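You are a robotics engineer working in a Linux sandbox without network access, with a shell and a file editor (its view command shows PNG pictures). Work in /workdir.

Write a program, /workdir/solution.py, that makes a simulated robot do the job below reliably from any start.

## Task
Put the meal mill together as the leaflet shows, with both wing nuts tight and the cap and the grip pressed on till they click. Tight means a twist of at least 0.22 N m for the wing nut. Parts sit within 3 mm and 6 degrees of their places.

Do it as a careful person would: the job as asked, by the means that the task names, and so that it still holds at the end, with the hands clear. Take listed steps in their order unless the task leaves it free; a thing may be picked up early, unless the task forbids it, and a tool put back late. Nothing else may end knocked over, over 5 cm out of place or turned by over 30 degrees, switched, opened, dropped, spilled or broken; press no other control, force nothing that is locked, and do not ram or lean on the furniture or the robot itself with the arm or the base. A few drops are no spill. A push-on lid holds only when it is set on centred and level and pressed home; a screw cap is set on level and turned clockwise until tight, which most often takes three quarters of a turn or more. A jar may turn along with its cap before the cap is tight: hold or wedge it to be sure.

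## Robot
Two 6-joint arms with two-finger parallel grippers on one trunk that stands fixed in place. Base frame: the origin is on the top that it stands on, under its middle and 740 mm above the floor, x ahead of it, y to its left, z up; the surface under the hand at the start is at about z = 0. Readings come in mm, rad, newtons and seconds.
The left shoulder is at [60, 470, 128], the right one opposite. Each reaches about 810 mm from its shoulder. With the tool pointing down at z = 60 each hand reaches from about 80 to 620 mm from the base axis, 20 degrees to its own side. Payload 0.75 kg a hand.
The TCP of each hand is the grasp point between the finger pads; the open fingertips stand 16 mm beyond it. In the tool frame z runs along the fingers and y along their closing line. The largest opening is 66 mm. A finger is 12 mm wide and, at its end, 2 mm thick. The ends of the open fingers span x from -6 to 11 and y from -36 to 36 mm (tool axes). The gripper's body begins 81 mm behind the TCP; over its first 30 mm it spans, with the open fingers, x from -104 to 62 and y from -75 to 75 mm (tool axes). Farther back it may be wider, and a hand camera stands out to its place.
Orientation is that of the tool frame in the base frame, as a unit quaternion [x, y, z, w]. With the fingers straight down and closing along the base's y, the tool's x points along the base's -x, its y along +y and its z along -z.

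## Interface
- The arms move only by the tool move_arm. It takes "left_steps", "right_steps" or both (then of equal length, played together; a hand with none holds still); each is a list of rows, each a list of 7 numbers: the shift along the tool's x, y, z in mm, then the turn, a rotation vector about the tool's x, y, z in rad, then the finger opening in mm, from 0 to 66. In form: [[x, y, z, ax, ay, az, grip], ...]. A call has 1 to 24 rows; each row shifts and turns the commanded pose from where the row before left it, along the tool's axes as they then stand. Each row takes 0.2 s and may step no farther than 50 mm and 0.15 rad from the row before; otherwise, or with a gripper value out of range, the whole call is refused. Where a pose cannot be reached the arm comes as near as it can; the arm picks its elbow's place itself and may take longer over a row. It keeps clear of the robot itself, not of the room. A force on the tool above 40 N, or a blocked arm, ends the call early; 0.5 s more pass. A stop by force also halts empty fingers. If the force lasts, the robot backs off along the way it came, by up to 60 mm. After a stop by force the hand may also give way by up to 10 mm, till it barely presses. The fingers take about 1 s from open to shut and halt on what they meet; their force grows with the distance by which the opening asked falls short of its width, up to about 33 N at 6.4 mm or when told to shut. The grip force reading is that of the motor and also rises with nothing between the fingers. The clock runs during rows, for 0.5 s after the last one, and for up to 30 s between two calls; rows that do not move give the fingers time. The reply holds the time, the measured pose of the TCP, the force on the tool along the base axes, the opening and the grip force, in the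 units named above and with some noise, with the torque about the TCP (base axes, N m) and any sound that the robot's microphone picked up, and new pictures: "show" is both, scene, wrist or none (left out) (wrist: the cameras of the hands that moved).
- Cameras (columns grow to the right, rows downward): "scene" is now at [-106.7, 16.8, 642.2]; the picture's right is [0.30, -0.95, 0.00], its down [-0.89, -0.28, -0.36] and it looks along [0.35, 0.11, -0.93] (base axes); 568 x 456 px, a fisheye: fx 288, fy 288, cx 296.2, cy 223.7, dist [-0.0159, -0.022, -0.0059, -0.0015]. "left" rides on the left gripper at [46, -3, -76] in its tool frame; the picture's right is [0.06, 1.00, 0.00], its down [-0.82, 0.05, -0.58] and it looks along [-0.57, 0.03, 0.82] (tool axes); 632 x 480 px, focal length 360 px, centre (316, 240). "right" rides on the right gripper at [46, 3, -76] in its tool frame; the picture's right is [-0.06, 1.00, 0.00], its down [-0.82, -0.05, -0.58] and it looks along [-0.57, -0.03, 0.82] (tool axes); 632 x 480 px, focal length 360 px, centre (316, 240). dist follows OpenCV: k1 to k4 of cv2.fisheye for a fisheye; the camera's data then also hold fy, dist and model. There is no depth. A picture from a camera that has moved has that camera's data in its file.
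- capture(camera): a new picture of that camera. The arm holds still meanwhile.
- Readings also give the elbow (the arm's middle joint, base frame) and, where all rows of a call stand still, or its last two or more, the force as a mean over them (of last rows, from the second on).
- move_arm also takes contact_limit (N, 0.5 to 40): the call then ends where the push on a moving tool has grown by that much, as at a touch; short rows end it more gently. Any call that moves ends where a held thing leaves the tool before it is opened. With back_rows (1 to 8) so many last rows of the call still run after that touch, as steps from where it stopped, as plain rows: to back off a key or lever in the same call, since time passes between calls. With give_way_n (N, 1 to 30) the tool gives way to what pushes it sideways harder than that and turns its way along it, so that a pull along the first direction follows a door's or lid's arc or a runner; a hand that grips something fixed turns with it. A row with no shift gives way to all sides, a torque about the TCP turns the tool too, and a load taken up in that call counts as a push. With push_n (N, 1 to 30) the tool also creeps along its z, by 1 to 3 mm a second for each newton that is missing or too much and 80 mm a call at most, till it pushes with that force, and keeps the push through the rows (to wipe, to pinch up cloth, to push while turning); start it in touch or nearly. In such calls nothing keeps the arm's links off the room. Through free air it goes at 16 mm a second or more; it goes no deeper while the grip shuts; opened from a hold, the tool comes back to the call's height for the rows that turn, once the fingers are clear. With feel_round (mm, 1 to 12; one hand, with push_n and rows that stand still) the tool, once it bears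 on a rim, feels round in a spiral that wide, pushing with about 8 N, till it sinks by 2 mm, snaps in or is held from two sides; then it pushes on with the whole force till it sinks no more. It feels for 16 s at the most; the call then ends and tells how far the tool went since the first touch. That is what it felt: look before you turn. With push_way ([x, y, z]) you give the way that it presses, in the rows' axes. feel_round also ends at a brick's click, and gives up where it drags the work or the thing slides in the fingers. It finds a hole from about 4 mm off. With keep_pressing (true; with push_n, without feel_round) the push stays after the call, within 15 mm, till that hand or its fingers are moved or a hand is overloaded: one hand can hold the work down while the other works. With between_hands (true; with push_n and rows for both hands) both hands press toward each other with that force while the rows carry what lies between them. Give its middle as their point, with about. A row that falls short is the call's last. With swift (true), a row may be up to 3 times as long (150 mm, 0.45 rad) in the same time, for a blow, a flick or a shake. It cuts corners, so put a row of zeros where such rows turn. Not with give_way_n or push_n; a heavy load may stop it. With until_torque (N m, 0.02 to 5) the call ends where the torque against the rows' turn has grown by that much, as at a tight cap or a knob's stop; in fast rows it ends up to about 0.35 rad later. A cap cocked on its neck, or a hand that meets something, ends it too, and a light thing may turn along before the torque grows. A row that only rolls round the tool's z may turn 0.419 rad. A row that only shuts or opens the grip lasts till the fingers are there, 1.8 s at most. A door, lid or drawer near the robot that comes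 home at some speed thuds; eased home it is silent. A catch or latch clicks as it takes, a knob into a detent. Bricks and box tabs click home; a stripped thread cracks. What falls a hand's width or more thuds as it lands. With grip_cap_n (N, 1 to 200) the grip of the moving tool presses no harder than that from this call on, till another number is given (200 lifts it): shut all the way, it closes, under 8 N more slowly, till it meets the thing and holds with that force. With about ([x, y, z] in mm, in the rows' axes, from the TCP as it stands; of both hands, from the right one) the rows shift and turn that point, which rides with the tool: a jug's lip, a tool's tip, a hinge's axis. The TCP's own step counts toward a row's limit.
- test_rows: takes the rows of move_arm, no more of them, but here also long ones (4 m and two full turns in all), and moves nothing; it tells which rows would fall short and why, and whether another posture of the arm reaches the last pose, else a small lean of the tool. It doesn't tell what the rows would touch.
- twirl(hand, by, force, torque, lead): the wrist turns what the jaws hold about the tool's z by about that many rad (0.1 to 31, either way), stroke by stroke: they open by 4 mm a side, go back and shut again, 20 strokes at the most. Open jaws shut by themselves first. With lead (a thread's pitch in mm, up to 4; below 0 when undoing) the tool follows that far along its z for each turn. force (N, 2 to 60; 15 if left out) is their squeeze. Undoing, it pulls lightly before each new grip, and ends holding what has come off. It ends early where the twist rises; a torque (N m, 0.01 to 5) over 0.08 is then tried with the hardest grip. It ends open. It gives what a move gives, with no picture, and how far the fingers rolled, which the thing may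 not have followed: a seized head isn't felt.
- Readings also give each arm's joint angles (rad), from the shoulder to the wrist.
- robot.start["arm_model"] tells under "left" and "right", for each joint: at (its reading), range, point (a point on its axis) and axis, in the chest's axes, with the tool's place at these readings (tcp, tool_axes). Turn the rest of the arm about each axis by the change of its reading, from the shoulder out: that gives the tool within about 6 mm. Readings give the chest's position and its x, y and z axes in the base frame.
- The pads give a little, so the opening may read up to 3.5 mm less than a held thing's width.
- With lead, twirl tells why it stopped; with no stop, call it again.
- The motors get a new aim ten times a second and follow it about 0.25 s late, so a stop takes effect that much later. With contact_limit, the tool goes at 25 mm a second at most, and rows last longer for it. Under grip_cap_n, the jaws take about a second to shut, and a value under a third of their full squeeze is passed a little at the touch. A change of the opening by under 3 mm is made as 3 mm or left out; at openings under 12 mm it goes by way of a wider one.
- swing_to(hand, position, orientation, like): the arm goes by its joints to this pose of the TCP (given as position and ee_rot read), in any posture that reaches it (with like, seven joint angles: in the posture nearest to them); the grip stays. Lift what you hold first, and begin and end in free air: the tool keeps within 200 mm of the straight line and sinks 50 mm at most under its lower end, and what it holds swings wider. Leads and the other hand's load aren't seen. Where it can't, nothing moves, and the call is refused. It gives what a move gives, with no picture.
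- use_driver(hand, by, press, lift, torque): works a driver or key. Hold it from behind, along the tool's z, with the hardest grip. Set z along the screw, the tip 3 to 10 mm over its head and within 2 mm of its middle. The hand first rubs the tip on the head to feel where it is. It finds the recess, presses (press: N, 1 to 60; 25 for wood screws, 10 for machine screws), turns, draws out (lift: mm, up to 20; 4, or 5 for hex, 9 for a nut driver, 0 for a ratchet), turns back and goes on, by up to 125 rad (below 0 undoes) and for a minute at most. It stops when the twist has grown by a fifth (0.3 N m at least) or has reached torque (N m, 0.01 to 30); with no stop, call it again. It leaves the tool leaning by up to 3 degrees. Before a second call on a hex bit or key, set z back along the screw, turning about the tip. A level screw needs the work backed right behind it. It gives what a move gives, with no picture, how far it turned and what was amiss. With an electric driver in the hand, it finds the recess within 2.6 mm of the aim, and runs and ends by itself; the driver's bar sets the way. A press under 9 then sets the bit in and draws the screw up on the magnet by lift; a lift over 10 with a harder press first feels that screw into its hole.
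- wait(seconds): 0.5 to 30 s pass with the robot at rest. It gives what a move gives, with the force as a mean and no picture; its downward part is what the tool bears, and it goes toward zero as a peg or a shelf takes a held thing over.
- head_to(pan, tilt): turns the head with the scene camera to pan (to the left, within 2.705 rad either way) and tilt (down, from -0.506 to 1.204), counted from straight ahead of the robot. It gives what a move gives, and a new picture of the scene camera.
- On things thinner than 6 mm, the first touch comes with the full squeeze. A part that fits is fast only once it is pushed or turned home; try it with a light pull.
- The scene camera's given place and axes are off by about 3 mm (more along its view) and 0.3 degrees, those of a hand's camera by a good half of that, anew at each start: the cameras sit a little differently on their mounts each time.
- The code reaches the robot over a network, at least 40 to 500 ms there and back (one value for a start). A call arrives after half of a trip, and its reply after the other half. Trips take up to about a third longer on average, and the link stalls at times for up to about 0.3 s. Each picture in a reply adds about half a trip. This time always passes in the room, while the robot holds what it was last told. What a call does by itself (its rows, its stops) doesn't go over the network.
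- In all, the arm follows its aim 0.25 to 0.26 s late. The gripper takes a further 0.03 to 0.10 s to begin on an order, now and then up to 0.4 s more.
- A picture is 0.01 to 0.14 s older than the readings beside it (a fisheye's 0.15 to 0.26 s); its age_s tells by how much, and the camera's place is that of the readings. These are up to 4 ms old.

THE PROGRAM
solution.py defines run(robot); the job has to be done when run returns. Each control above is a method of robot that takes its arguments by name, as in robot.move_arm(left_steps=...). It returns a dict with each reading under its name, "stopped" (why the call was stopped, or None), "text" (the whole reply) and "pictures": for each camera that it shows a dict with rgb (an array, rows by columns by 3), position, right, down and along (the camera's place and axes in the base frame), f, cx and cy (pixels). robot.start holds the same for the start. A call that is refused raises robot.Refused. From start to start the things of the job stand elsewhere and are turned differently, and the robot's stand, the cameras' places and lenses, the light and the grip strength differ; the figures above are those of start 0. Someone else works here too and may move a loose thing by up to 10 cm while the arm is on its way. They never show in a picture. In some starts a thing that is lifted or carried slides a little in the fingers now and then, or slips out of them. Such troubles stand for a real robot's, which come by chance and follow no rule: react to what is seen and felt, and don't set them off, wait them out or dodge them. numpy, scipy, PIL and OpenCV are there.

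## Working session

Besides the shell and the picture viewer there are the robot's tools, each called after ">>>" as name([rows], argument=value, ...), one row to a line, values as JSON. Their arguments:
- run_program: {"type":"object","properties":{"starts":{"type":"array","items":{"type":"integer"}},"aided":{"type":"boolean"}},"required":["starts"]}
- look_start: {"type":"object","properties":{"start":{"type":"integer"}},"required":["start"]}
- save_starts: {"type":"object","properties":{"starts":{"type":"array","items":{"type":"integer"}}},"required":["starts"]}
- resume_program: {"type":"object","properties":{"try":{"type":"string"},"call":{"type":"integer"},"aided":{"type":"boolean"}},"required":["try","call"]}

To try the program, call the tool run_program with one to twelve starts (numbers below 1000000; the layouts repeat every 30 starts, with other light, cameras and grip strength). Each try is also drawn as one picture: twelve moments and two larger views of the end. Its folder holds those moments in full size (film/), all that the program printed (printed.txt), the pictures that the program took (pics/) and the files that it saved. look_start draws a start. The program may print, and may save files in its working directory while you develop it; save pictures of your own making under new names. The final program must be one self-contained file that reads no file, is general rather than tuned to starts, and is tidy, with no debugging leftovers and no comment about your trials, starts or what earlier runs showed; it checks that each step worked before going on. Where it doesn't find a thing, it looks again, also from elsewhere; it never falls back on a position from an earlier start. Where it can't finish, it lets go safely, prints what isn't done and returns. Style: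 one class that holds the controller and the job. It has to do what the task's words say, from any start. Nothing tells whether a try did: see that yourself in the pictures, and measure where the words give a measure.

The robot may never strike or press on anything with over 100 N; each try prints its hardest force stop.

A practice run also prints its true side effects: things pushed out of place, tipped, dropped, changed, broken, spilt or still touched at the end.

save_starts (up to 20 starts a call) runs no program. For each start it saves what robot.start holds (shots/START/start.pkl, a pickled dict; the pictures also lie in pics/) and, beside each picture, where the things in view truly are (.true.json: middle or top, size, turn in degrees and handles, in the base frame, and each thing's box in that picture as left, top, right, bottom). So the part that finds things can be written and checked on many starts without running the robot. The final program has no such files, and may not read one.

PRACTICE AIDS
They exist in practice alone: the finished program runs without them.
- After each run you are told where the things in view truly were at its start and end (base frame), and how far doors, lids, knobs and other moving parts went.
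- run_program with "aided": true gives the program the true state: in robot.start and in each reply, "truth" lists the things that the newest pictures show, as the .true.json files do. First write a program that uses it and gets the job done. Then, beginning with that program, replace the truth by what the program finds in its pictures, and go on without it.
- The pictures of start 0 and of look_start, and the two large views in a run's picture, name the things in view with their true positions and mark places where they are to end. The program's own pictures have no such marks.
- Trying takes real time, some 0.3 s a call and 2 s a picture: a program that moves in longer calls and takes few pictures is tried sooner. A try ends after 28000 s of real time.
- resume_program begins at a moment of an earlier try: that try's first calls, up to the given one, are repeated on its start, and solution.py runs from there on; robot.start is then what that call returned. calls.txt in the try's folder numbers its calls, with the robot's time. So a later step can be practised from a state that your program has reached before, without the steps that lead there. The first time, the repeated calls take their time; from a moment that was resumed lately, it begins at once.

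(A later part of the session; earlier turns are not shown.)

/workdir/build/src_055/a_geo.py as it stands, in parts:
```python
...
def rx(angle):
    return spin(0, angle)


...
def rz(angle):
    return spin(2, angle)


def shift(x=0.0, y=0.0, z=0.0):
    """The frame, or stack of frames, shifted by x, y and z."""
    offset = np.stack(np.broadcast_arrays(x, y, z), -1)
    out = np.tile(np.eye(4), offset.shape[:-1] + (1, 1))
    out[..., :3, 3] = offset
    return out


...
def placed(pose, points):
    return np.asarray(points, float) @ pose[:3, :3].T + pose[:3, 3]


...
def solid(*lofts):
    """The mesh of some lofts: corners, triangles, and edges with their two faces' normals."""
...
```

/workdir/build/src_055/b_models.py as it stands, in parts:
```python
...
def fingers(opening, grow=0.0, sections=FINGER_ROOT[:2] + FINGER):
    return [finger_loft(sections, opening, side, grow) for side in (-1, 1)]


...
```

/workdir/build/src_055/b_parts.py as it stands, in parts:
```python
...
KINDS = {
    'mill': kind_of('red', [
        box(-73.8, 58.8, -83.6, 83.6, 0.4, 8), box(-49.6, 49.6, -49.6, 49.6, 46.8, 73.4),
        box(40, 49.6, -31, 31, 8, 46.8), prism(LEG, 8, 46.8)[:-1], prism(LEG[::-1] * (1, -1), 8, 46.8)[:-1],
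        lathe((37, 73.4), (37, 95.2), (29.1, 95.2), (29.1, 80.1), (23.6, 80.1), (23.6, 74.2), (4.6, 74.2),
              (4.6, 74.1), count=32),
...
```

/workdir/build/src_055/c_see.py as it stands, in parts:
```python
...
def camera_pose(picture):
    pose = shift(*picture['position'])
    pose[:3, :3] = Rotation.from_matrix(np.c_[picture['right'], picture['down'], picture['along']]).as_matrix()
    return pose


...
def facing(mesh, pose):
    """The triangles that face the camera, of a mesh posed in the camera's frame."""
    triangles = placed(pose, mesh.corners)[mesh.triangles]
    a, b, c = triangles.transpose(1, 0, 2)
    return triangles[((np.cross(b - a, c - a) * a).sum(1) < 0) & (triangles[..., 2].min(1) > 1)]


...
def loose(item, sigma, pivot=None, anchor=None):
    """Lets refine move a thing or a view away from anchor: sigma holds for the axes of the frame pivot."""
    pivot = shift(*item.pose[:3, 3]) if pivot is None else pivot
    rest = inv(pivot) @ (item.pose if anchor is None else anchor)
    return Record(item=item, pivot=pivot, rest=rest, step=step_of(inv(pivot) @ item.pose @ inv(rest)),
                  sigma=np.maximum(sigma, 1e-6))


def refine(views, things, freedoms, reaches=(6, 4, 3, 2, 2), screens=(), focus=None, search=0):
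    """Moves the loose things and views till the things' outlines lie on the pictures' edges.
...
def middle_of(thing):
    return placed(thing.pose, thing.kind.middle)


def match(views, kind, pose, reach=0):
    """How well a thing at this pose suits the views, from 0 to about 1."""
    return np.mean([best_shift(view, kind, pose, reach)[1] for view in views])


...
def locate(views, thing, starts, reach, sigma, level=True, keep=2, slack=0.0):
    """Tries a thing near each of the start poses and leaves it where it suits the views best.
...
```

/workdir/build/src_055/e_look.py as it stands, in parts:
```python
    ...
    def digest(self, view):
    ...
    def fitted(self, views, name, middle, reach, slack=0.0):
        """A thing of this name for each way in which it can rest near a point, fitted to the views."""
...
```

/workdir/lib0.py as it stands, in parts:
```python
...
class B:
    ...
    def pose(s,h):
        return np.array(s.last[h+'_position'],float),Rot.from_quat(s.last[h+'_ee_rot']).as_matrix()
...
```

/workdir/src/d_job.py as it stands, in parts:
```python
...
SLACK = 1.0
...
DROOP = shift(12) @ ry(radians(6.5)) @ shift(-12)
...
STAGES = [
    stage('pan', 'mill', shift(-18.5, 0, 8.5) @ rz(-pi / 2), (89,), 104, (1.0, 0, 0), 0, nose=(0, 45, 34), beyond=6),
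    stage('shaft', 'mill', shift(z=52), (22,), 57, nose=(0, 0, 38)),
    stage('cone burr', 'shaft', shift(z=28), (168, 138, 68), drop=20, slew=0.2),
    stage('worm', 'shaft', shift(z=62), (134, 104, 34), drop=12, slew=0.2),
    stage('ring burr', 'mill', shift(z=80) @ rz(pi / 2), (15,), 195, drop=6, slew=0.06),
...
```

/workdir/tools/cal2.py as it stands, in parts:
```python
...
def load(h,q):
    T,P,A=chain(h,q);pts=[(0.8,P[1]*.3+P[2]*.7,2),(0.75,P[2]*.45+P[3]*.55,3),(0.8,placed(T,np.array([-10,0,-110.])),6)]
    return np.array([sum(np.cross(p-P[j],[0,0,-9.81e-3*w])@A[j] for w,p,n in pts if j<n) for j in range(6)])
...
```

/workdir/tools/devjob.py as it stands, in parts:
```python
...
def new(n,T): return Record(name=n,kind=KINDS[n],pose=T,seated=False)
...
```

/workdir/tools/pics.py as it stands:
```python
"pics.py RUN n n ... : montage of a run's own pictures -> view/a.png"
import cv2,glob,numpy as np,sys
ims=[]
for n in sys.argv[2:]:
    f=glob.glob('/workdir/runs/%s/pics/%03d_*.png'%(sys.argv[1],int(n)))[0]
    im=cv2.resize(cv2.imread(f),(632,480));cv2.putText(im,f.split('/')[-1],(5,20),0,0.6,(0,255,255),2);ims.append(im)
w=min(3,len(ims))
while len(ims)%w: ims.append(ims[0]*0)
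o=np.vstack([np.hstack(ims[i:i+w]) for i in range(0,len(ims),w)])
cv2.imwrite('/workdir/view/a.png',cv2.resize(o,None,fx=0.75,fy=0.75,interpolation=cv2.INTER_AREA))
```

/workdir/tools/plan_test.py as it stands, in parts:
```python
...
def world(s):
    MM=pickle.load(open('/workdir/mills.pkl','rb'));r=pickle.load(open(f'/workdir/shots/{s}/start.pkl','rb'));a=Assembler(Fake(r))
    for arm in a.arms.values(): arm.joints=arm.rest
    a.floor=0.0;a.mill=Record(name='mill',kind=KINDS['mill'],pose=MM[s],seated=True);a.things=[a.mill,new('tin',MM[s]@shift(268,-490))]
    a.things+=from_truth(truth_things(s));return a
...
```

```bash
cd /workdir; cat tools/ring_test.py; sed -n 1,74p src/b_models.py; cat runs/055_start232/pics/1193_left.json; python /tmp/capt.py 055_start231 1200 1332
```

```text
"how the ring that stayed high in 053_start215 fits its pictures"
from plan_test import *
run='/workdir/runs/053_start215/pics/'
def pic(n):
    f=glob.glob(run+'%03d_*.png'%n)[0];p=json.load(open(f[:-4]+'.json'));p['rgb']=cv2.imread(f)[:,:,::-1].copy();return p
a=world(5);M=shift(340,-30,0);a.mill.pose=M;a.things=[a.mill]
for st,yaw in zip(STAGES[:4],(0,0,0,pi/2)):
    t=new(st.name,a.seat_of(st)@rz(yaw));t.seated=True;a.things.append(t)
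def view_of(n):
    p=pic(n);v=Record(camera='right',image=cv2.GaussianBlur(100*p['rgb'].astype(np.uint16),(0,0),0.7),focal=p['f'],dist=None,centre=np.array([p['cx'],p['cy']])-0.5,pose=camera_pose(p),screens=[facing(solid(*fingers(66,0.9)),inv(a.arms['right'].lens))],rgb=p['rgb'])
    a.table_colour['right']=np.array([17000,17000,16000.]);a.digest(v)
    g=joined(a.seated_parts());best=None;p0=v.pose
    for dz in (-12,-6,0,6):
      for dx,dy in product((-6,0,6,12),(-14,-7,0)):
        v.pose=shift(dx,dy,dz)@p0
        offset,_=best_shift(v,g.kind,g.pose,70);v.pose=v.pose@nudge([0,0,0,offset[1]/v.focal,-offset[0]/v.focal,0])
        refine([v],[g],[loose(v,(30,30,30,.2,.2,.2),M@shift(z=90))],(14,10,7,5,3,2,2))
        if best is None or g.fit>best[0]: best=g.fit,v.pose
    v.pose=best[1];print(n,'mill fit %.2f'%best[0],v.pose[:3,3]);return v
V={n:view_of(n) for n in (407,411,414,416)};pickle.dump(V,open('/tmp/ringV.pkl','wb'))
st=STAGES[4];home=a.seat_of(st);screens=a.seated_parts();sigma=(1,1,3,.02,.02,.1)
def show(w,t):
    e=step_of(inv(home)@t.pose);print(w,'d',home[:3,:3]@e[:3],'r',np.degrees(home[:3,:3]@e[3:]),'fit %.2f'%t.fit,t.count)
ims=[]
for ns in ([407],[407,411],[407,411,414,416]):
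    views=[V[n] for n in ns];t=new('ring burr',home);print(ns)
    improve(views,t,sigma,shift(*middle_of(t)),hops_for(t.kind,(0,2.5),(1,2.5),(2,2.5)),screens);show(' now',t)
    if len(ns)==1: ims.append(draw(views[0],[t],2,(640,480),screens=screens))
    for d in (0,6,12,18):
        t.pose=shift(z=d)@home;best_turn(views,t);refine(views,[t],[loose(t,sigma)],(9,5,3,2),screens);show('  d%d'%d,t)
    for d in (0,6):
        t.pose=shift(z=d)@home
        improve(views,t,(1.5,1.5,3,.1,.1,.1),shift(*middle_of(t)),hops_for(t.kind,(2,3),(3,.1),(4,.1)),screens);show(' tilt d%d'%d,t)
    if len(ns)==1: ims.append(draw(views[0],[t],2,(640,480),screens=screens))
cv2.imwrite('/workdir/view/a.png',np.hstack(ims))


# -------------------------------------------------------------------------- the hand

FINGER = ((-30, -15.2, 18.1, 2.8, 19.6), (16, -1.3, 8.5, -0.4, 1.3))      # z, x from, to, y from, to
PINCH = shift(3, 0, 9)
FINGER_ROOT = ((-75, -24, 24, 4, 24), (-44, -27, 27, 3, 24), (-30, -18, 19, 2.8, 20))
HAND_BOXES = ((-22, 22, -76, 76, -108, -75), (20, 66, -13, 13, -92, -66), (-105, -25, -28, 28, -138, -91),
              (-33, 33, -32, 32, -235, -81))


def finger_loft(sections, opening, side=1, grow=0.0):
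    return capped(*(rectangle(x0 - grow, x1 + grow,
                              *sorted(side * (opening / 2 + y) for y in (y0 - grow, y1 + grow)),
                              z + grow * (z > 0)) for z, x0, x1, y0, y1 in sections))


def fingers(opening, grow=0.0, sections=FINGER_ROOT[:2] + FINGER):
    return [finger_loft(sections, opening, side, grow) for side in (-1, 1)]


def planes_of(lofts):
    """The bounding planes of each loft's convex hull, as one padded array."""
    planes = [np.unique(ConvexHull(loft.reshape(-1, 3)).equations.round(6), axis=0) for loft in lofts]
    return np.array([np.resize(p, (max(map(len, planes)), 4)) for p in planes], np.float32)


HAND_BODY = [box(*size) for size in HAND_BOXES]
BODY_PLANES = planes_of(HAND_BODY)
FINGER_PLANES = planes_of([finger_loft(FINGER, 0), finger_loft(FINGER_ROOT, 0)])
HAND_CLOUD = cloud_of(solid(*HAND_BODY, *fingers(FULL_OPENING)), 10)
HAND_SKIN = cloud_of(solid(*HAND_BODY, *fingers(1.0)), 18)
HAND_CORNERS = np.unique(np.concatenate([loft[1:-1].reshape(-1, 3) for loft in (*HAND_BODY, *fingers(1.0))]), axis=0)


def spread(points, opening):
    """Points on the shut hand, as they lie when it is opened."""
    return points + np.outer(points[:, 2] > -60, (0, opening / 2, 0)) * np.sign(points)


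def within(points, low, high):
    """The points that lie inside a box."""
    (x, y, z), low, high = points.T, np.float32(low), np.float32(high)
    return points.take(np.flatnonzero((x > low[0]) & (x < high[0]) & (y > low[1]) & (y < high[1])
                                      & (z > low[2]) & (z < high[2])), axis=0)


def gap(points, planes):
    """The least distance, or somewhat less, of any of the points from any of the hulls."""
    if not len(points):
        return np.inf
    flat = planes.reshape(-1, 4)
    return float((flat[:, :3] @ points.T + flat[:, 3:]).reshape(*planes.shape[:2], -1).max(1).min())


def rod(start, end, radius):
    """The loft of a rod of the robot."""
    axis = unit(np.subtract(end, start))
    u = unit(np.cross(axis, (0.3, 0.5, 0.8)))
    ring = circle(radius, 0, int(radius / 2))[:, :2] @ [u, np.cross(axis, u)]
    return np.linspace(start, end, int(norm(np.subtract(end, start)) / 14) + 2)[:, None] + ring


def from_pole(points):
    """The least distance of some points from the axis of the pole that bears the head."""
    return norm(np.cross(points - POLE[0], unit(POLE[1] - POLE[0])), axis=1).min()


POLE = np.array([(-10.0, 0, -10), (-70, 0, 680)])
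FEET = solid(rod(*POLE, 42), lathe((52, 0), (52, 55), (0, 55)),
             *(loft + shoulder * (1, 1, 0) for shoulder in SHOULDER.values() for loft in (
                 lathe((112, 0), (112, 14), (72, 16), (72, 85), (60, 90), (60, 165), (0, 165)),
                 box(-190, -70, -50, 50, 0, 70))))
FEET_CLOUD = cloud_of(FEET, 10)
{"position": [300.2, 106.5, 392.4], "right": [0.8125, 0.583, 0.0002], "down": [0.3473, -0.4842, 0.8031], "along": [0.4684, -0.6523, -0.5959], "f": 360.4, "cx": 316.0, "cy": 240.0, "age_s": 0.047}546 (+3) 1205.0 597_right [460, -183, 227] | 550 (+4) 1213.2 601_right [256, -312, 243] | 562 (+12) 1233.9 614_left [321, -28, 277] | 565 (+3) 1237.2 617_left [302, -8, 301] | 567 (+2) 1242.5 619_right [436, -241, 241] | 571 (+4) 1257.9 623_left [179, 334, 188] | 574 (+3) 1264.6 626_left [0, 236, 176] | 578 (+4) 1275.6 630_right [190, -505, 192] | 581 (+3) 1282.2 633_right [359, -643, 174] | 586 (+5) 1293.5 639_right [234, -502, 137] | 591 (+5) 1299.3 644_right [224, -494, 141] | 597 (+6) 1308.5 650_right [192, -505, 193] | 600 (+3) 1315.0 653_right [360, -640, 171] | 605 (+5) 1326.3 658_right [230, -467, 128] | 610 (+5) 1331.9 663_right [230, -467, 131] | 
```

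```bash
cd /workdir; sed -n 150,442p src/c_see.py
```

```text
                miss, slope = miss[0], (miss[1:] - miss[0]).T / 0.01
                jacobian = np.zeros((len(miss), len(freedoms), 6))
                for i, free in enumerate(freedoms):
                    if free.item is thing or free.item is view:
                        push = slope @ free.pivot[:3, :3] * (1 if free.item is thing else -1)
                        lever = placed(inv(free.pivot), world) - free.step[:3]
                        jacobian[:, i] = np.c_[push, np.cross(lever, push)]
                jacobian = jacobian.reshape(len(miss), len(prior))
                trust = weight / (1 + (miss / scale) ** 2) ** 2 / (3 * scale**2)
                if focus is not None:
                    trust /= 1 + (norm(world - focus, axis=1) / 60) ** 2
                # Blur makes a thing look a little thicker or thinner, which tells nothing of its place.
                swell = (slope * (line.outward @ thing.pose[:3, :3].T)).sum(1)
                weighted = trust[:, None] * (jacobian - np.outer(swell, (trust * swell) @ jacobian)
                                             / (trust @ swell**2 + 0.12**-2))
                normal += weighted.T @ jacobian
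                pull += weighted.T @ miss
                thing.count += len(miss)
                thing.hits += weight[abs(miss) < 0.9].sum()
            for free, change in zip(freedoms, np.linalg.solve(normal, pull).reshape(-1, 6)):
                free.step = free.step - change
                free.item.pose = free.pivot @ nudge(free.step) @ free.rest
    for thing in things:
        thing.fit = thing.hits / max(thing.count, 20)


WAYS_IN = (((6, 4, 3, 2), 0), ((20, 14, 10, 7, 5, 3, 2), 0), ((7, 5, 3, 2), 22))


def improve(views, thing, sigma, pivot, hops, screens=()):
    """Refits a thing from each of some hops away, to get it off edges that are not its own.

    A hop is a step in the frame pivot, or an angle about the thing's own axis.
    """
    first, best = thing.pose, Record(merit=-np.inf)
    for number, hop in enumerate([None] * len(WAYS_IN) + hops):
        if hop is None:
            thing.pose = first
        else:
            thing.pose = pivot @ nudge(hop) @ inv(pivot) @ best.pose if np.ndim(hop) else best.pose @ rz(hop)
        reaches, search = WAYS_IN[number] if hop is None else ((9, 5, 3, 2), 0)
        refine(views, [thing], [loose(thing, sigma, pivot, first)], reaches, screens, search=search)
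        count = count if number else thing.count
        moved = placed(thing.pose, thing.kind.mesh.corners) - placed(first, thing.kind.mesh.corners)
        merit = 2 * thing.hits / (thing.count + count + 20) - 0.002 * norm(moved, axis=1).mean()
        if merit > best.merit + 0.01:
            best = Record(**{**vars(thing), 'merit': merit})
    thing.pose, thing.fit, thing.hits, thing.count = best.pose, best.fit, best.hits, best.count


def find_slid(views, load, pinch, sigma, screens):
    """Moves a load to where it has slid or swung in the fingers, if that fits better. Returns whether it does."""
    slid = Record(**vars(load))
    starts = [pinch @ shift(z=z) @ ry(tilt) @ inv(pinch) @ load.pose
              for z in (-5, 0, 5) for tilt in np.linspace(-0.6, 0.6, 13)]
    locate(views, slid, starts, 8, (3, 3, 3, 0.05, 0.05, 0.05), level=False, keep=5)
    improve(views, slid, sigma, pinch, hops_for(load.kind, (4, 0.06)), screens)
    better = slid.hits / (slid.count + load.count + 20) > load.hits / (2 * load.count + 20) + 0.03
    if better:
        load.pose, load.fit = slid.pose, slid.fit
    return better


def hops_for(kind, *steps):
    """Hops both ways along (axis, size) steps, and turns for a kind that is not round."""
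    turns = [] if kind.order == ROUND else np.array([13, 8, 4]) / max(kind.radius, 30)
    return [sign * hop for hop in (*(np.eye(6)[axis] * size for axis, size in steps), *turns) for sign in (1, -1)]


def edge_map(image):
    """For each pixel the direction of its edge, as a vector of twice the angle."""
    gx, gy = (cv2.Sobel(image, cv2.CV_32F, *way) / 8 for way in ((1, 0), (0, 1)))
    xx, xy, yy = (gx * gx).sum(2), (gx * gy).sum(2), (gy * gy).sum(2)
    strength = np.clip((100 * np.sqrt(xx + yy) / (image.mean(2, np.float32) + DIM) - 2.5) / 10, 0, 1)
    weight = 255 * strength / (np.hypot(xx - yy, 2 * xy) + 0.01)
    return cv2.GaussianBlur(np.dstack([(xx - yy) * weight, 2 * xy * weight]), (0, 0), 0.8).round().astype(np.int16)


def silhouette(view, triangles):
    """The mask that some triangles, in the camera's frame, cover in the picture."""
    mask = np.zeros(view.image.shape[:2], np.uint8)
    for corners in np.round(project(view, triangles).clip(-2000, 2000) * 16).astype(np.int32):
        cv2.fillConvexPoly(mask, corners, 1, shift=4)
    return mask


def shift_scores(view, kind, pose, reach, covers=()):
    """How well a thing at this pose matches the picture, for each shift of up to reach pixels.

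    The match counts the edges and, for a kind that has a colour, how that fills it.
    """
    line = outline(view, kind.mesh, pose, [*view.screens, *covers], spacing=2.0)
    if len(line.pixels) < 12:
        return np.zeros((2 * reach + 1,) * 2, np.float32)
    spots = np.round(line.pixels).astype(int)
    low, size = spots.min(0) - 4, np.ptp(spots, axis=0) + 9
    nx, ny = line.normals.T
    pattern = np.zeros((size[1], size[0], 3), np.float32)
    np.add.at(pattern, tuple((spots - low).T[::-1]), np.c_[nx * nx - ny * ny, 2 * nx * ny, 0 * nx] / len(nx))

    def window(layer, grow):
        return cv2.warpAffine(layer, np.c_[np.eye(2), grow - low], tuple(map(int, size + 2 * grow)))

    layers = np.dstack([window(view.edges, reach), window(view.colours.get(kind.colour, view.clear), reach)])
    if kind.colour:
        mask, clear = window(silhouette(view, facing(kind.paint, inv(view.pose) @ pose)), 0), window(view.clear, 0)
        inside = cv2.erode(mask, np.ones((3, 3))) * clear
        around = (cv2.dilate(mask, np.ones((7, 7))) - mask) * clear
        pattern[..., 2] = inside / (inside.sum() + 1) - around / (around.sum() + 1)
        pattern *= np.float32([0.62, 0.62, 0.38])
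    return cv2.matchTemplate(layers / np.float32(255), pattern, cv2.TM_CCORR) * min(1.0, line.shown / 0.6) ** 0.5


def best_shift(view, kind, pose, reach, covers=()):
    """The shift in pixels at which a thing at this pose matches the picture best, and how well."""
    scores = shift_scores(view, kind, pose, reach, covers)
    y, x = np.unravel_index(scores.argmax(), scores.shape)
    return np.array([x - reach, y - reach], float) * scores.any(), max(0.0, scores[y, x])


def best_offset(views, thing, screens):
    """The shift in space, of up to some 10 mm, by which a thing suits all the views best."""
    offsets, middle = np.array(list(product(np.arange(-9, 9.1, 0.75), repeat=3))), middle_of(thing)
    merit = -0.002 * (offsets**2).sum(1)
    for view in views:
        covers = [facing(screen.kind.mesh, inv(view.pose) @ screen.pose) for screen in screens]
        moves = np.round(pixels_of(view, middle + offsets) - pixels_of(view, middle)).astype(int)
        reach = int(abs(moves).max())
        merit += shift_scores(view, thing.kind, thing.pose, reach, covers)[tuple((moves + reach).T[::-1])]
    return shift(*offsets[merit.argmax()])


def above(values, limit, softness=0.08):
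    return np.clip((values - limit) / softness + 0.5, 0, 1)


def colour_maps(image, clear, table):
    """How well each pixel matches each of the things' colours, judged against the table's."""
    colour = (image + np.float32(300)) / np.float32(table + 300)
    value = colour.max(2)
    coarse = cv2.resize(np.where(clear > 0, value, 1), None, fx=0.1, fy=0.1, interpolation=cv2.INTER_AREA)
    value /= cv2.resize(percentile_filter(coarse, 70, 21).clip(0.6, 1.5), value.shape[::-1])
    green, blue = colour[..., 1] / colour[..., 0], colour[..., 2] / colour[..., 1]
    grey = above(green + 0.35 * (0.38 - value).clip(0), 0.87) * above(blue, 0.82)
    warm = above(green, 0.56) * above(0.9, green)
    maps = {'dark': grey * above(0.58, value, 0.25), 'steel': grey * above(0.86, value, 0.2),
            'gold': above(green, 0.56) * above(0.6, blue, 0.14), 'red': above(0.56, green),
            'wood': warm * above(blue, 0.54) * above(0.84, blue) * above(value, 0.58, 0.2),
            'brown': warm * above(blue, 0.66) * above(0.8, value, 0.2)}
    return {name: (255 * match * clear).astype(np.uint8) for name, match in maps.items()}


def scale_at(view, point):
    """Pixels per mm."""
    return view.focal / norm(point - view.pose[:3, 3])


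def middle_of(thing):
    return placed(thing.pose, thing.kind.middle)


def match(views, kind, pose, reach=0):
    """How well a thing at this pose suits the views, from 0 to about 1."""
    return np.mean([best_shift(view, kind, pose, reach)[1] for view in views])


def agreement(view, mesh, pose):
    """How much of a mesh's outline at this pose the picture bears out, less how much it does not."""
    line = outline(view, mesh, pose, view.screens, 2.0)
    (nx, ny), (x, y) = line.normals.T, np.round(line.pixels).astype(int).T
    return ((view.edges[y, x] / 255 * np.c_[nx * nx - ny * ny, 2 * nx * ny]).sum(1).clip(-0.1, 0.35) - 0.03).sum()


def best_turn(views, thing):
    """Turns a thing about its own axis to where its lugs, ears or corners suit the views best."""
    kind = thing.kind
    poses = thing.pose @ rz(np.arange(0, 2 * pi / kind.order, min(0.1, 2.0 / kind.radius)))
    thing.pose = max(poses, key=lambda pose: sum(agreement(view, kind.mesh, pose) for view in views))


def locate(views, thing, starts, reach, sigma, level=True, keep=2, slack=0.0):
    """Tries a thing near each of the start poses and leaves it where it suits the views best.

    From a start it may shift by reach mm: on its level, or else across the first view.
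    The other views may be out by about slack mm; they are returned as they then stand.
    """
    view, kind, trials = views[0], thing.kind, []
    for pose in starts:
        middle = placed(pose, kind.middle)
        scale = scale_at(view, middle)
        offset, score = best_shift(view, kind, pose, int(reach * scale))
        moved = (ground(view, pixels_of(view, middle) + offset, middle[2]) - middle if level
                 else view.pose[:3, :2] @ offset / scale)
        trials.append((score, shift(*moved) @ pose))
    results, axes = [], []
    for _, pose in sorted(trials, key=lambda trial: -trial[0]):
        alike = [axis @ pose[:3, 2] for axis in axes if abs(axis[2] - pose[2, 2]) < 0.5]
        if sum(same > 0 for same in alike) >= keep or len(alike) > keep:
            continue
        thing.pose, seen = pose, [view, *(Record(**vars(other)) for other in views[1:])]
        axes.append(pose[:3, 2])
        eased = [loose(other, (slack, slack, slack, 0, 0, 0)) for other in seen[1:] if slack]
        refine(seen, [thing], [loose(thing, sigma, shift(*middle_of(thing))), *eased], (6, 4, 3, 2),
               search=int(4 * slack * scale))
        strain = sum(norm(free.step) ** 2 for free in eased) / (30 * slack**2 + 1e-9)
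        results.append((np.sqrt(match(seen, kind, thing.pose) * thing.fit) / (1 + strain), thing.fit, thing.pose, seen))
    thing.score, thing.fit, thing.pose, seen = max(results, key=lambda result: result[0])
    return seen


def resting_poses(kind, x, y, z=0.0, step=20, rests=None):
    """The ways that a thing can rest with its middle over a spot, in turns of step degrees."""
    poses = []
    for rest in rests or kind.rests:
        span = 360 // kind.order if abs(rest[2, 2]) > 0.9 else 360
        poses += [shift(x, y, z) @ rz(radians(yaw)) @ rest for yaw in range(0, span, step)]
    return poses


def leaning_poses(thing, rises=(6, 12, 20)):
    """A thing's pose, and those in which it leans on something with one side."""
    middle, corners, poses = shift(*middle_of(thing)), thing.kind.mesh.corners, [thing.pose]
    for rise, heading in product(rises, radians(np.arange(0, 360, 45))):
        pose = middle @ rz(heading) @ ry(rise / (2 * thing.kind.radius)) @ rz(-heading) @ inv(middle) @ thing.pose
        poses.append(shift(z=placed(thing.pose, corners)[:, 2].min() - placed(pose, corners)[:, 2].min()) @ pose)
    return poses


def propped_poses(kind, x, y):
    """The poses, with the middle over a spot, in which a thing lies steeply tilted on another one."""
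    tilts = [rz(heading) @ ry(tilt) @ rz(-heading)
             for tilt, heading in product(radians([13, 24, 35]), radians(np.arange(0, 360, 45)))]
    poses = [rz(yaw) @ tilt @ shift(*-kind.middle)
             for yaw, tilt in product(radians(np.arange(0, 360 / kind.order, 12)), tilts)]
    return [shift(x, y, 2 - placed(pose, kind.mesh.corners)[:, 2].min()) @ pose for pose in poses]


CELL = 3.0


def sample(view, layer, points):
    """The values of a layer of the picture at a grid of points; 0 outside of it."""
    seen = placed(inv(view.pose), points)
    return cv2.remap(np.float32(layer), np.float32(project(view, seen)), None, cv2.INTER_LINEAR) * (seen[..., 2] > 1)


def cover(view, thing, level=-1.0):
    """Where a thing, or what it has above a level, shows in a picture, with a small margin."""
    triangles = facing(thing.kind.mesh, inv(view.pose) @ thing.pose)
    triangles = triangles[placed(view.pose, triangles)[..., 2].max(1) > level]
    return cv2.dilate(silhouette(view, triangles), np.ones((7, 7))) > 0


def explain(view, thing):
    """Takes a known thing's edges and its colour out of a picture."""
    view.edges[cover(view, thing, 10)] = 0
    whole = cover(view, thing)
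    for colour in ('dark', 'steel') if thing.kind.colour in ('dark', 'steel') else (thing.kind.colour,):
        view.colours[colour][whole] = 0


def colour_vote(views, colour, points):
    """For a grid of points, the share of the views that show a colour there."""
    total, weights = 0.0, 0.1
    for view in views:
        rays = view.pose[:3, 3] - points
        weight = (unit(rays)[..., 2] - 0.4).clip(0, 1) * (400 / norm(rays, axis=-1)) ** 2
        total = total + weight * sample(view, view.colours[colour] * view.open, points) / 255
        weights = weights + weight * sample(view, view.open, points)
    return (total / weights).astype(np.float32)


def footprint(kind, pose):
    """A pattern of cells around a thing's middle: what it covers from above, less a band around that."""
    half = int(kind.radius / CELL) + 4
    mask = np.zeros((2 * half + 1,) * 2, np.uint8)
    corners = (placed(pose, kind.mesh.corners) - placed(pose, kind.middle))[:, 1::-1] / CELL + half
    for triangle in np.round(corners * 16).astype(np.int32)[kind.mesh.triangles]:
        cv2.fillConvexPoly(mask, triangle, 1, shift=4)
    band = cv2.dilate(mask, np.ones((7, 7))) - cv2.dilate(mask, np.ones((3, 3)))
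    return (mask / mask.sum() - 0.7 * band / band.sum()).astype(np.float32)


def likely_spots(kind, votes, cells, count):
    """The points at which a kind's footprint, as it could rest, suits any of the votes best."""
    best = np.max([cv2.filter2D(vote, -1, footprint(kind, pose), borderType=cv2.BORDER_CONSTANT)
                   for pose in resting_poses(kind, 0, 0, step=15) for vote in votes], axis=0)
    found = []
    while len(found) < count and best.max() > 0.12:
        at = np.unravel_index(best.argmax(), best.shape)
        found.append(np.append(cells[at], placed(kind.rests[0], kind.middle)[2]))
        best[norm(cells - cells[at], axis=-1) < 12 + kind.radius / 2] = 0
    return found
```

```bash
cd /workdir; cat > tools/off_test.py <<'EOF'
from plan_test import *
np.set_printoptions(precision=1,suppress=True,linewidth=150)
a=world(5)
def view_of(run,n):
    f=glob.glob('/workdir/runs/%s/pics/%03d_*.png'%(run,n))[0];p=json.load(open(f[:-4]+'.json'));p['rgb']=cv2.imread(f)[:,:,::-1].copy()
    h='left' if 'left' in f else 'right'
    v=Record(camera=h,image=cv2.GaussianBlur(100*p['rgb'].astype(np.uint16),(0,0),0.7),focal=p['f'],dist=None,centre=np.array([p['cx'],p['cy']])-0.5,pose=camera_pose(p),screens=[facing(solid(*fingers(66,0.9)),inv(a.arms[h].lens))],rgb=p['rgb'])
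    a.table_colour[h]=np.median(v.image[:200].reshape(-1,3),axis=0);a.digest(v);return v
if __name__=='__main__':
  for n in (1193,1203,1208,1219,1224,1237):
    v=view_of('055_start232',n);t=new('grip',shift(345,55,222)@rx(radians(7)))
    starts=[shift(*(v.pose[:3,2]*d))@t.pose for d in (-20,-10,0,10,20)]
    locate([v],t,starts,45,(15,15,15,.02,.02,.01),level=False,keep=5)
    refine([v],[t],[loose(t,(15,15,15,.02,.02,.01),shift(*middle_of(t)))],(6,4,3,2,2))
    tool=v.pose@inv(a.arms['left'].lens);top=placed(t.pose,(0,0,59.7));tip=placed(tool,(7.5,0,16))
    print(n,'fit %.2f'%t.fit,'top',top,'tip',tip,'tip-top',tip-top)
EOF
cd tools; python off_test.py; cd ..; python tools/pics.py 055_start231 623 626 630 633 650 653
```

```text
1193 fit 0.89 top [338.   52.6 282.9] tip [337.9  54.5 316.2] tip-top [-0.   1.9 33.3]
1203 fit 0.76 top [324.9  53.8 283. ] tip [345.9  53.6 295.7] tip-top [21.1 -0.1 12.8]
1208 fit 0.94 top [325.2  54.  282.8] tip [325.   54.6 318.1] tip-top [-0.2  0.5 35.3]
1219 fit 0.93 top [324.1  53.8 282.9] tip [354.8  56.8 293.5] tip-top [30.7  3.1 10.6]
1224 fit 0.93 top [325.   54.2 282.9] tip [325.3  54.5 315.3] tip-top [ 0.2  0.2 32.4]
1237 fit 0.87 top [330.5  52.7 283.2] tip [353.4  57.7 285.7] tip-top [23.   5.   2.5]
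```

View /workdir/view/a.png

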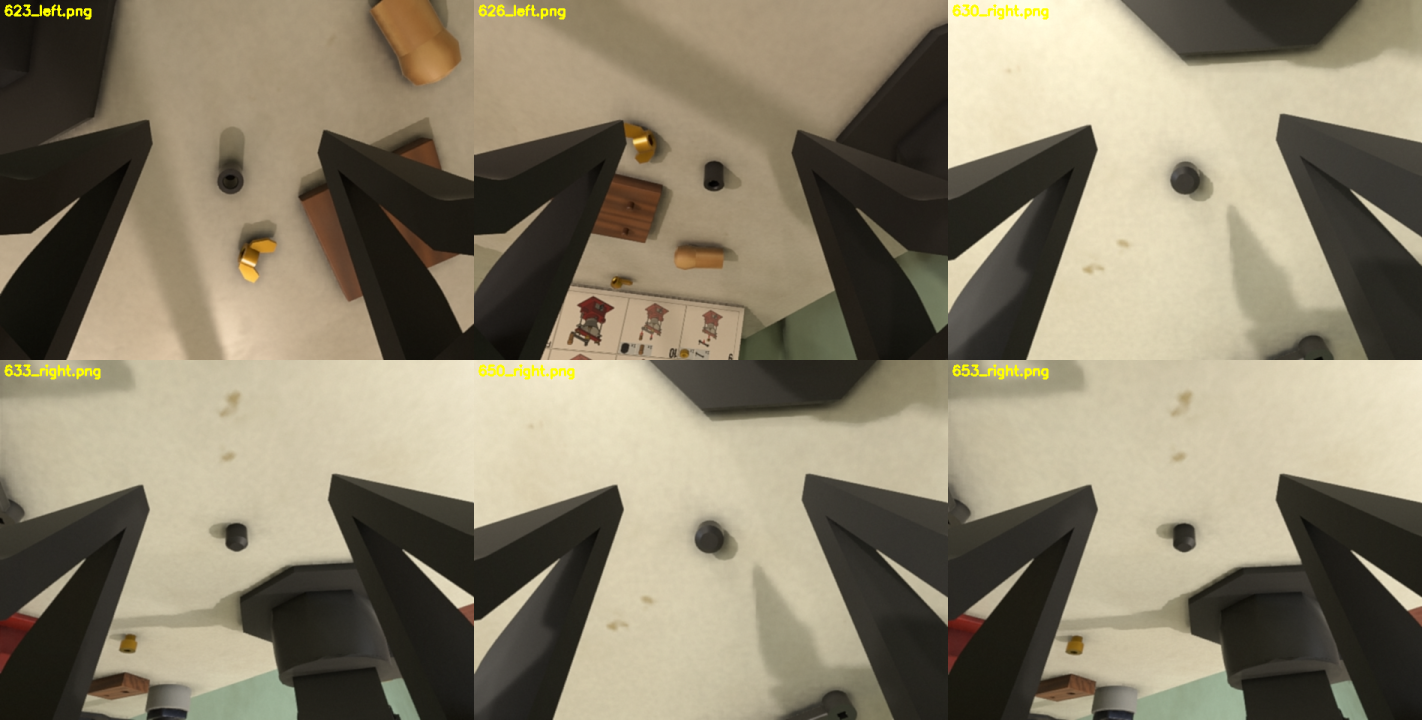

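```bash
cd /workdir; cat > tools/off2_test.py <<'EOF'
from off_test import *
np.set_printoptions(precision=2,suppress=True,linewidth=200)
a.things=[a.mill]
for ns,xy,true in (((623,626),(167,289),'spacer'),((630,633),(242,-512),'cap'),((650,653),(242,-512),'cap')):
    V=[view_of('055_start231',n) for n in ns];mid=np.array([*xy,10.])
    for v in V:
        t=new(true,shift(*xy,0));locate([v],t,[t.pose],35,(9,9,0.3,.002,.002,.1))
        v.pose=shift(*(mid-middle_of(t)))@v.pose
    for dz in (-2,0,2):
        W=[Record(**{**vars(v),'pose':shift(*(v.pose[:3,2]*dz))@v.pose}) for v in V]
        print(ns,dz,[(n,round(t.pose[2,2]),round(float(t.score),2)) for n in ('spacer','cap') for way in (1,-1) for t in a.fitted(W[::way],n,mid,15,SLACK) if t.score>0.3])
for n in (1193,1208,1224):
    v=view_of('055_start232',n);t=new('grip',shift(345,55,222)@rx(radians(7)))
    starts=[shift(*(v.pose[:3,2]*d))@t.pose for d in (-20,-10,0,10,20)]
    locate([v],t,starts,45,(15,15,15,.02,.02,.01),level=False,keep=5)
    x,y,_=t.pose[:3,3];C=shift(340,170,220.7)@rz(np.arctan2(y-170,x-340))@DROOP;G=C@STAGES[-2].seat
    v.pose=shift(*(middle_of(new('grip',G))-middle_of(t)+(1,1.5,1.5)))@v.pose;hub=shift(340,170,220)
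    A=np.arange(-0.9,0.91,0.06)
    print(n,'crank',np.array([match([v],KINDS['crank'],hub@rz(k)@inv(hub)@C,5) for k in A]))
    print(n,'grip ',np.array([match([v],KINDS['grip'],hub@rz(k)@inv(hub)@G,5) for k in A]))
EOF
cd tools; python off2_test.py
```

```text
(623, 626) -2 [('spacer', 1, 0.55), ('spacer', 0, 0.36), ('spacer', 1, 0.54), ('spacer', 0, 0.39), ('cap', 1, 0.41), ('cap', 0, 0.38), ('cap', -1, 0.43), ('cap', 1, 0.47), ('cap', 0, 0.41), ('cap', -1, 0.44)]
(623, 626) 0 [('spacer', 1, 0.52), ('spacer', 0, 0.35), ('spacer', 1, 0.52), ('spacer', 0, 0.39), ('cap', 1, 0.38), ('cap', 0, 0.4), ('cap', -1, 0.42), ('cap', 1, 0.47), ('cap', 0, 0.38), ('cap', -1, 0.44)]
(623, 626) 2 [('spacer', 1, 0.5), ('spacer', 0, 0.35), ('spacer', 1, 0.51), ('spacer', 0, 0.4), ('cap', 1, 0.45), ('cap', 0, 0.42), ('cap', -1, 0.43), ('cap', 1, 0.45), ('cap', 0, 0.43), ('cap', -1, 0.43)]
(630, 633) -2 [('spacer', 1, 0.44), ('spacer', 0, 0.46), ('spacer', 1, 0.44), ('spacer', 0, 0.44), ('cap', 1, 0.75), ('cap', 0, 0.54), ('cap', -1, 0.46), ('cap', 1, 0.75), ('cap', 0, 0.56), ('cap', -1, 0.36)]
(630, 633) 0 [('spacer', 1, 0.45), ('spacer', 0, 0.44), ('spacer', 1, 0.46), ('spacer', 0, 0.43), ('cap', 1, 0.77), ('cap', 0, 0.54), ('cap', -1, 0.45), ('cap', 1, 0.75), ('cap', 0, 0.54), ('cap', -1, 0.35)]
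(630, 633) 2 [('spacer', 1, 0.47), ('spacer', 0, 0.49), ('spacer', 1, 0.48), ('spacer', 0, 0.42), ('cap', 1, 0.7), ('cap', 0, 0.5), ('cap', -1, 0.45), ('cap', 1, 0.71), ('cap', 0, 0.51), ('cap', -1, 0.36)]
(650, 653) -2 [('spacer', 1, 0.45), ('spacer', 0, 0.43), ('spacer', 1, 0.45), ('spacer', 0, 0.42), ('cap', 1, 0.73), ('cap', 0, 0.57), ('cap', -1, 0.43), ('cap', 1, 0.73), ('cap', 0, 0.49), ('cap', -1, 0.36)]
(650, 653) 0 [('spacer', 1, 0.46), ('spacer', 0, 0.42), ('spacer', 1, 0.47), ('spacer', 0, 0.44), ('cap', 1, 0.73), ('cap', 0, 0.55), ('cap', -1, 0.45), ('cap', 1, 0.72), ('cap', 0, 0.54), ('cap', -1, 0.37)]
(650, 653) 2 [('spacer', 1, 0.48), ('spacer', 0, 0.48), ('spacer', 1, 0.48), ('spacer', 0, 0.43), ('cap', 1, 0.69), ('cap', 0, 0.52), ('cap', -1, 0.44), ('cap', 1, 0.7), ('cap', 0, 0.52), ('cap', -1, 0.36)]
1193 crank [0.   0.   0.   0.   0.   0.   0.   0.   0.   0.   0.   0.   0.   0.02 0.02 0.   0.02 0.03 0.   0.01 0.03 0.01 0.01 0.   0.   0.   0.02 0.01 0.   0.   0.  ]
1193 grip  [0.   0.   0.   0.   0.   0.   0.   0.   0.   0.01 0.   0.01 0.   0.03 0.16 0.7  0.23 0.08 0.04 0.   0.05 0.02 0.01 0.   0.01 0.01 0.01 0.06 0.05 0.04 0.01]
1208 crank [0.   0.   0.   0.   0.   0.   0.   0.   0.   0.   0.   0.   0.   0.02 0.03 0.01 0.03 0.02 0.02 0.01 0.02 0.01 0.   0.01 0.   0.   0.   0.03 0.   0.   0.  ]
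1208 grip  [0.   0.   0.   0.   0.   0.   0.   0.   0.   0.   0.   0.   0.   0.02 0.15 0.78 0.3  0.11 0.03 0.01 0.04 0.06 0.02 0.   0.   0.02 0.01 0.02 0.06 0.07 0.03]
1224 crank [0.   0.   0.   0.   0.   0.   0.   0.   0.   0.   0.   0.   0.   0.02 0.03 0.01 0.03 0.02 0.02 0.01 0.02 0.01 0.   0.01 0.   0.   0.   0.03 0.   0.   0.  ]
1224 grip  [0.   0.   0.   0.   0.   0.   0.   0.   0.   0.   0.   0.   0.   0.02 0.14 0.78 0.31 0.12 0.04 0.01 0.03 0.06 0.03 0.   0.   0.02 0.01 0.04 0.06 0.06 0.02]
```

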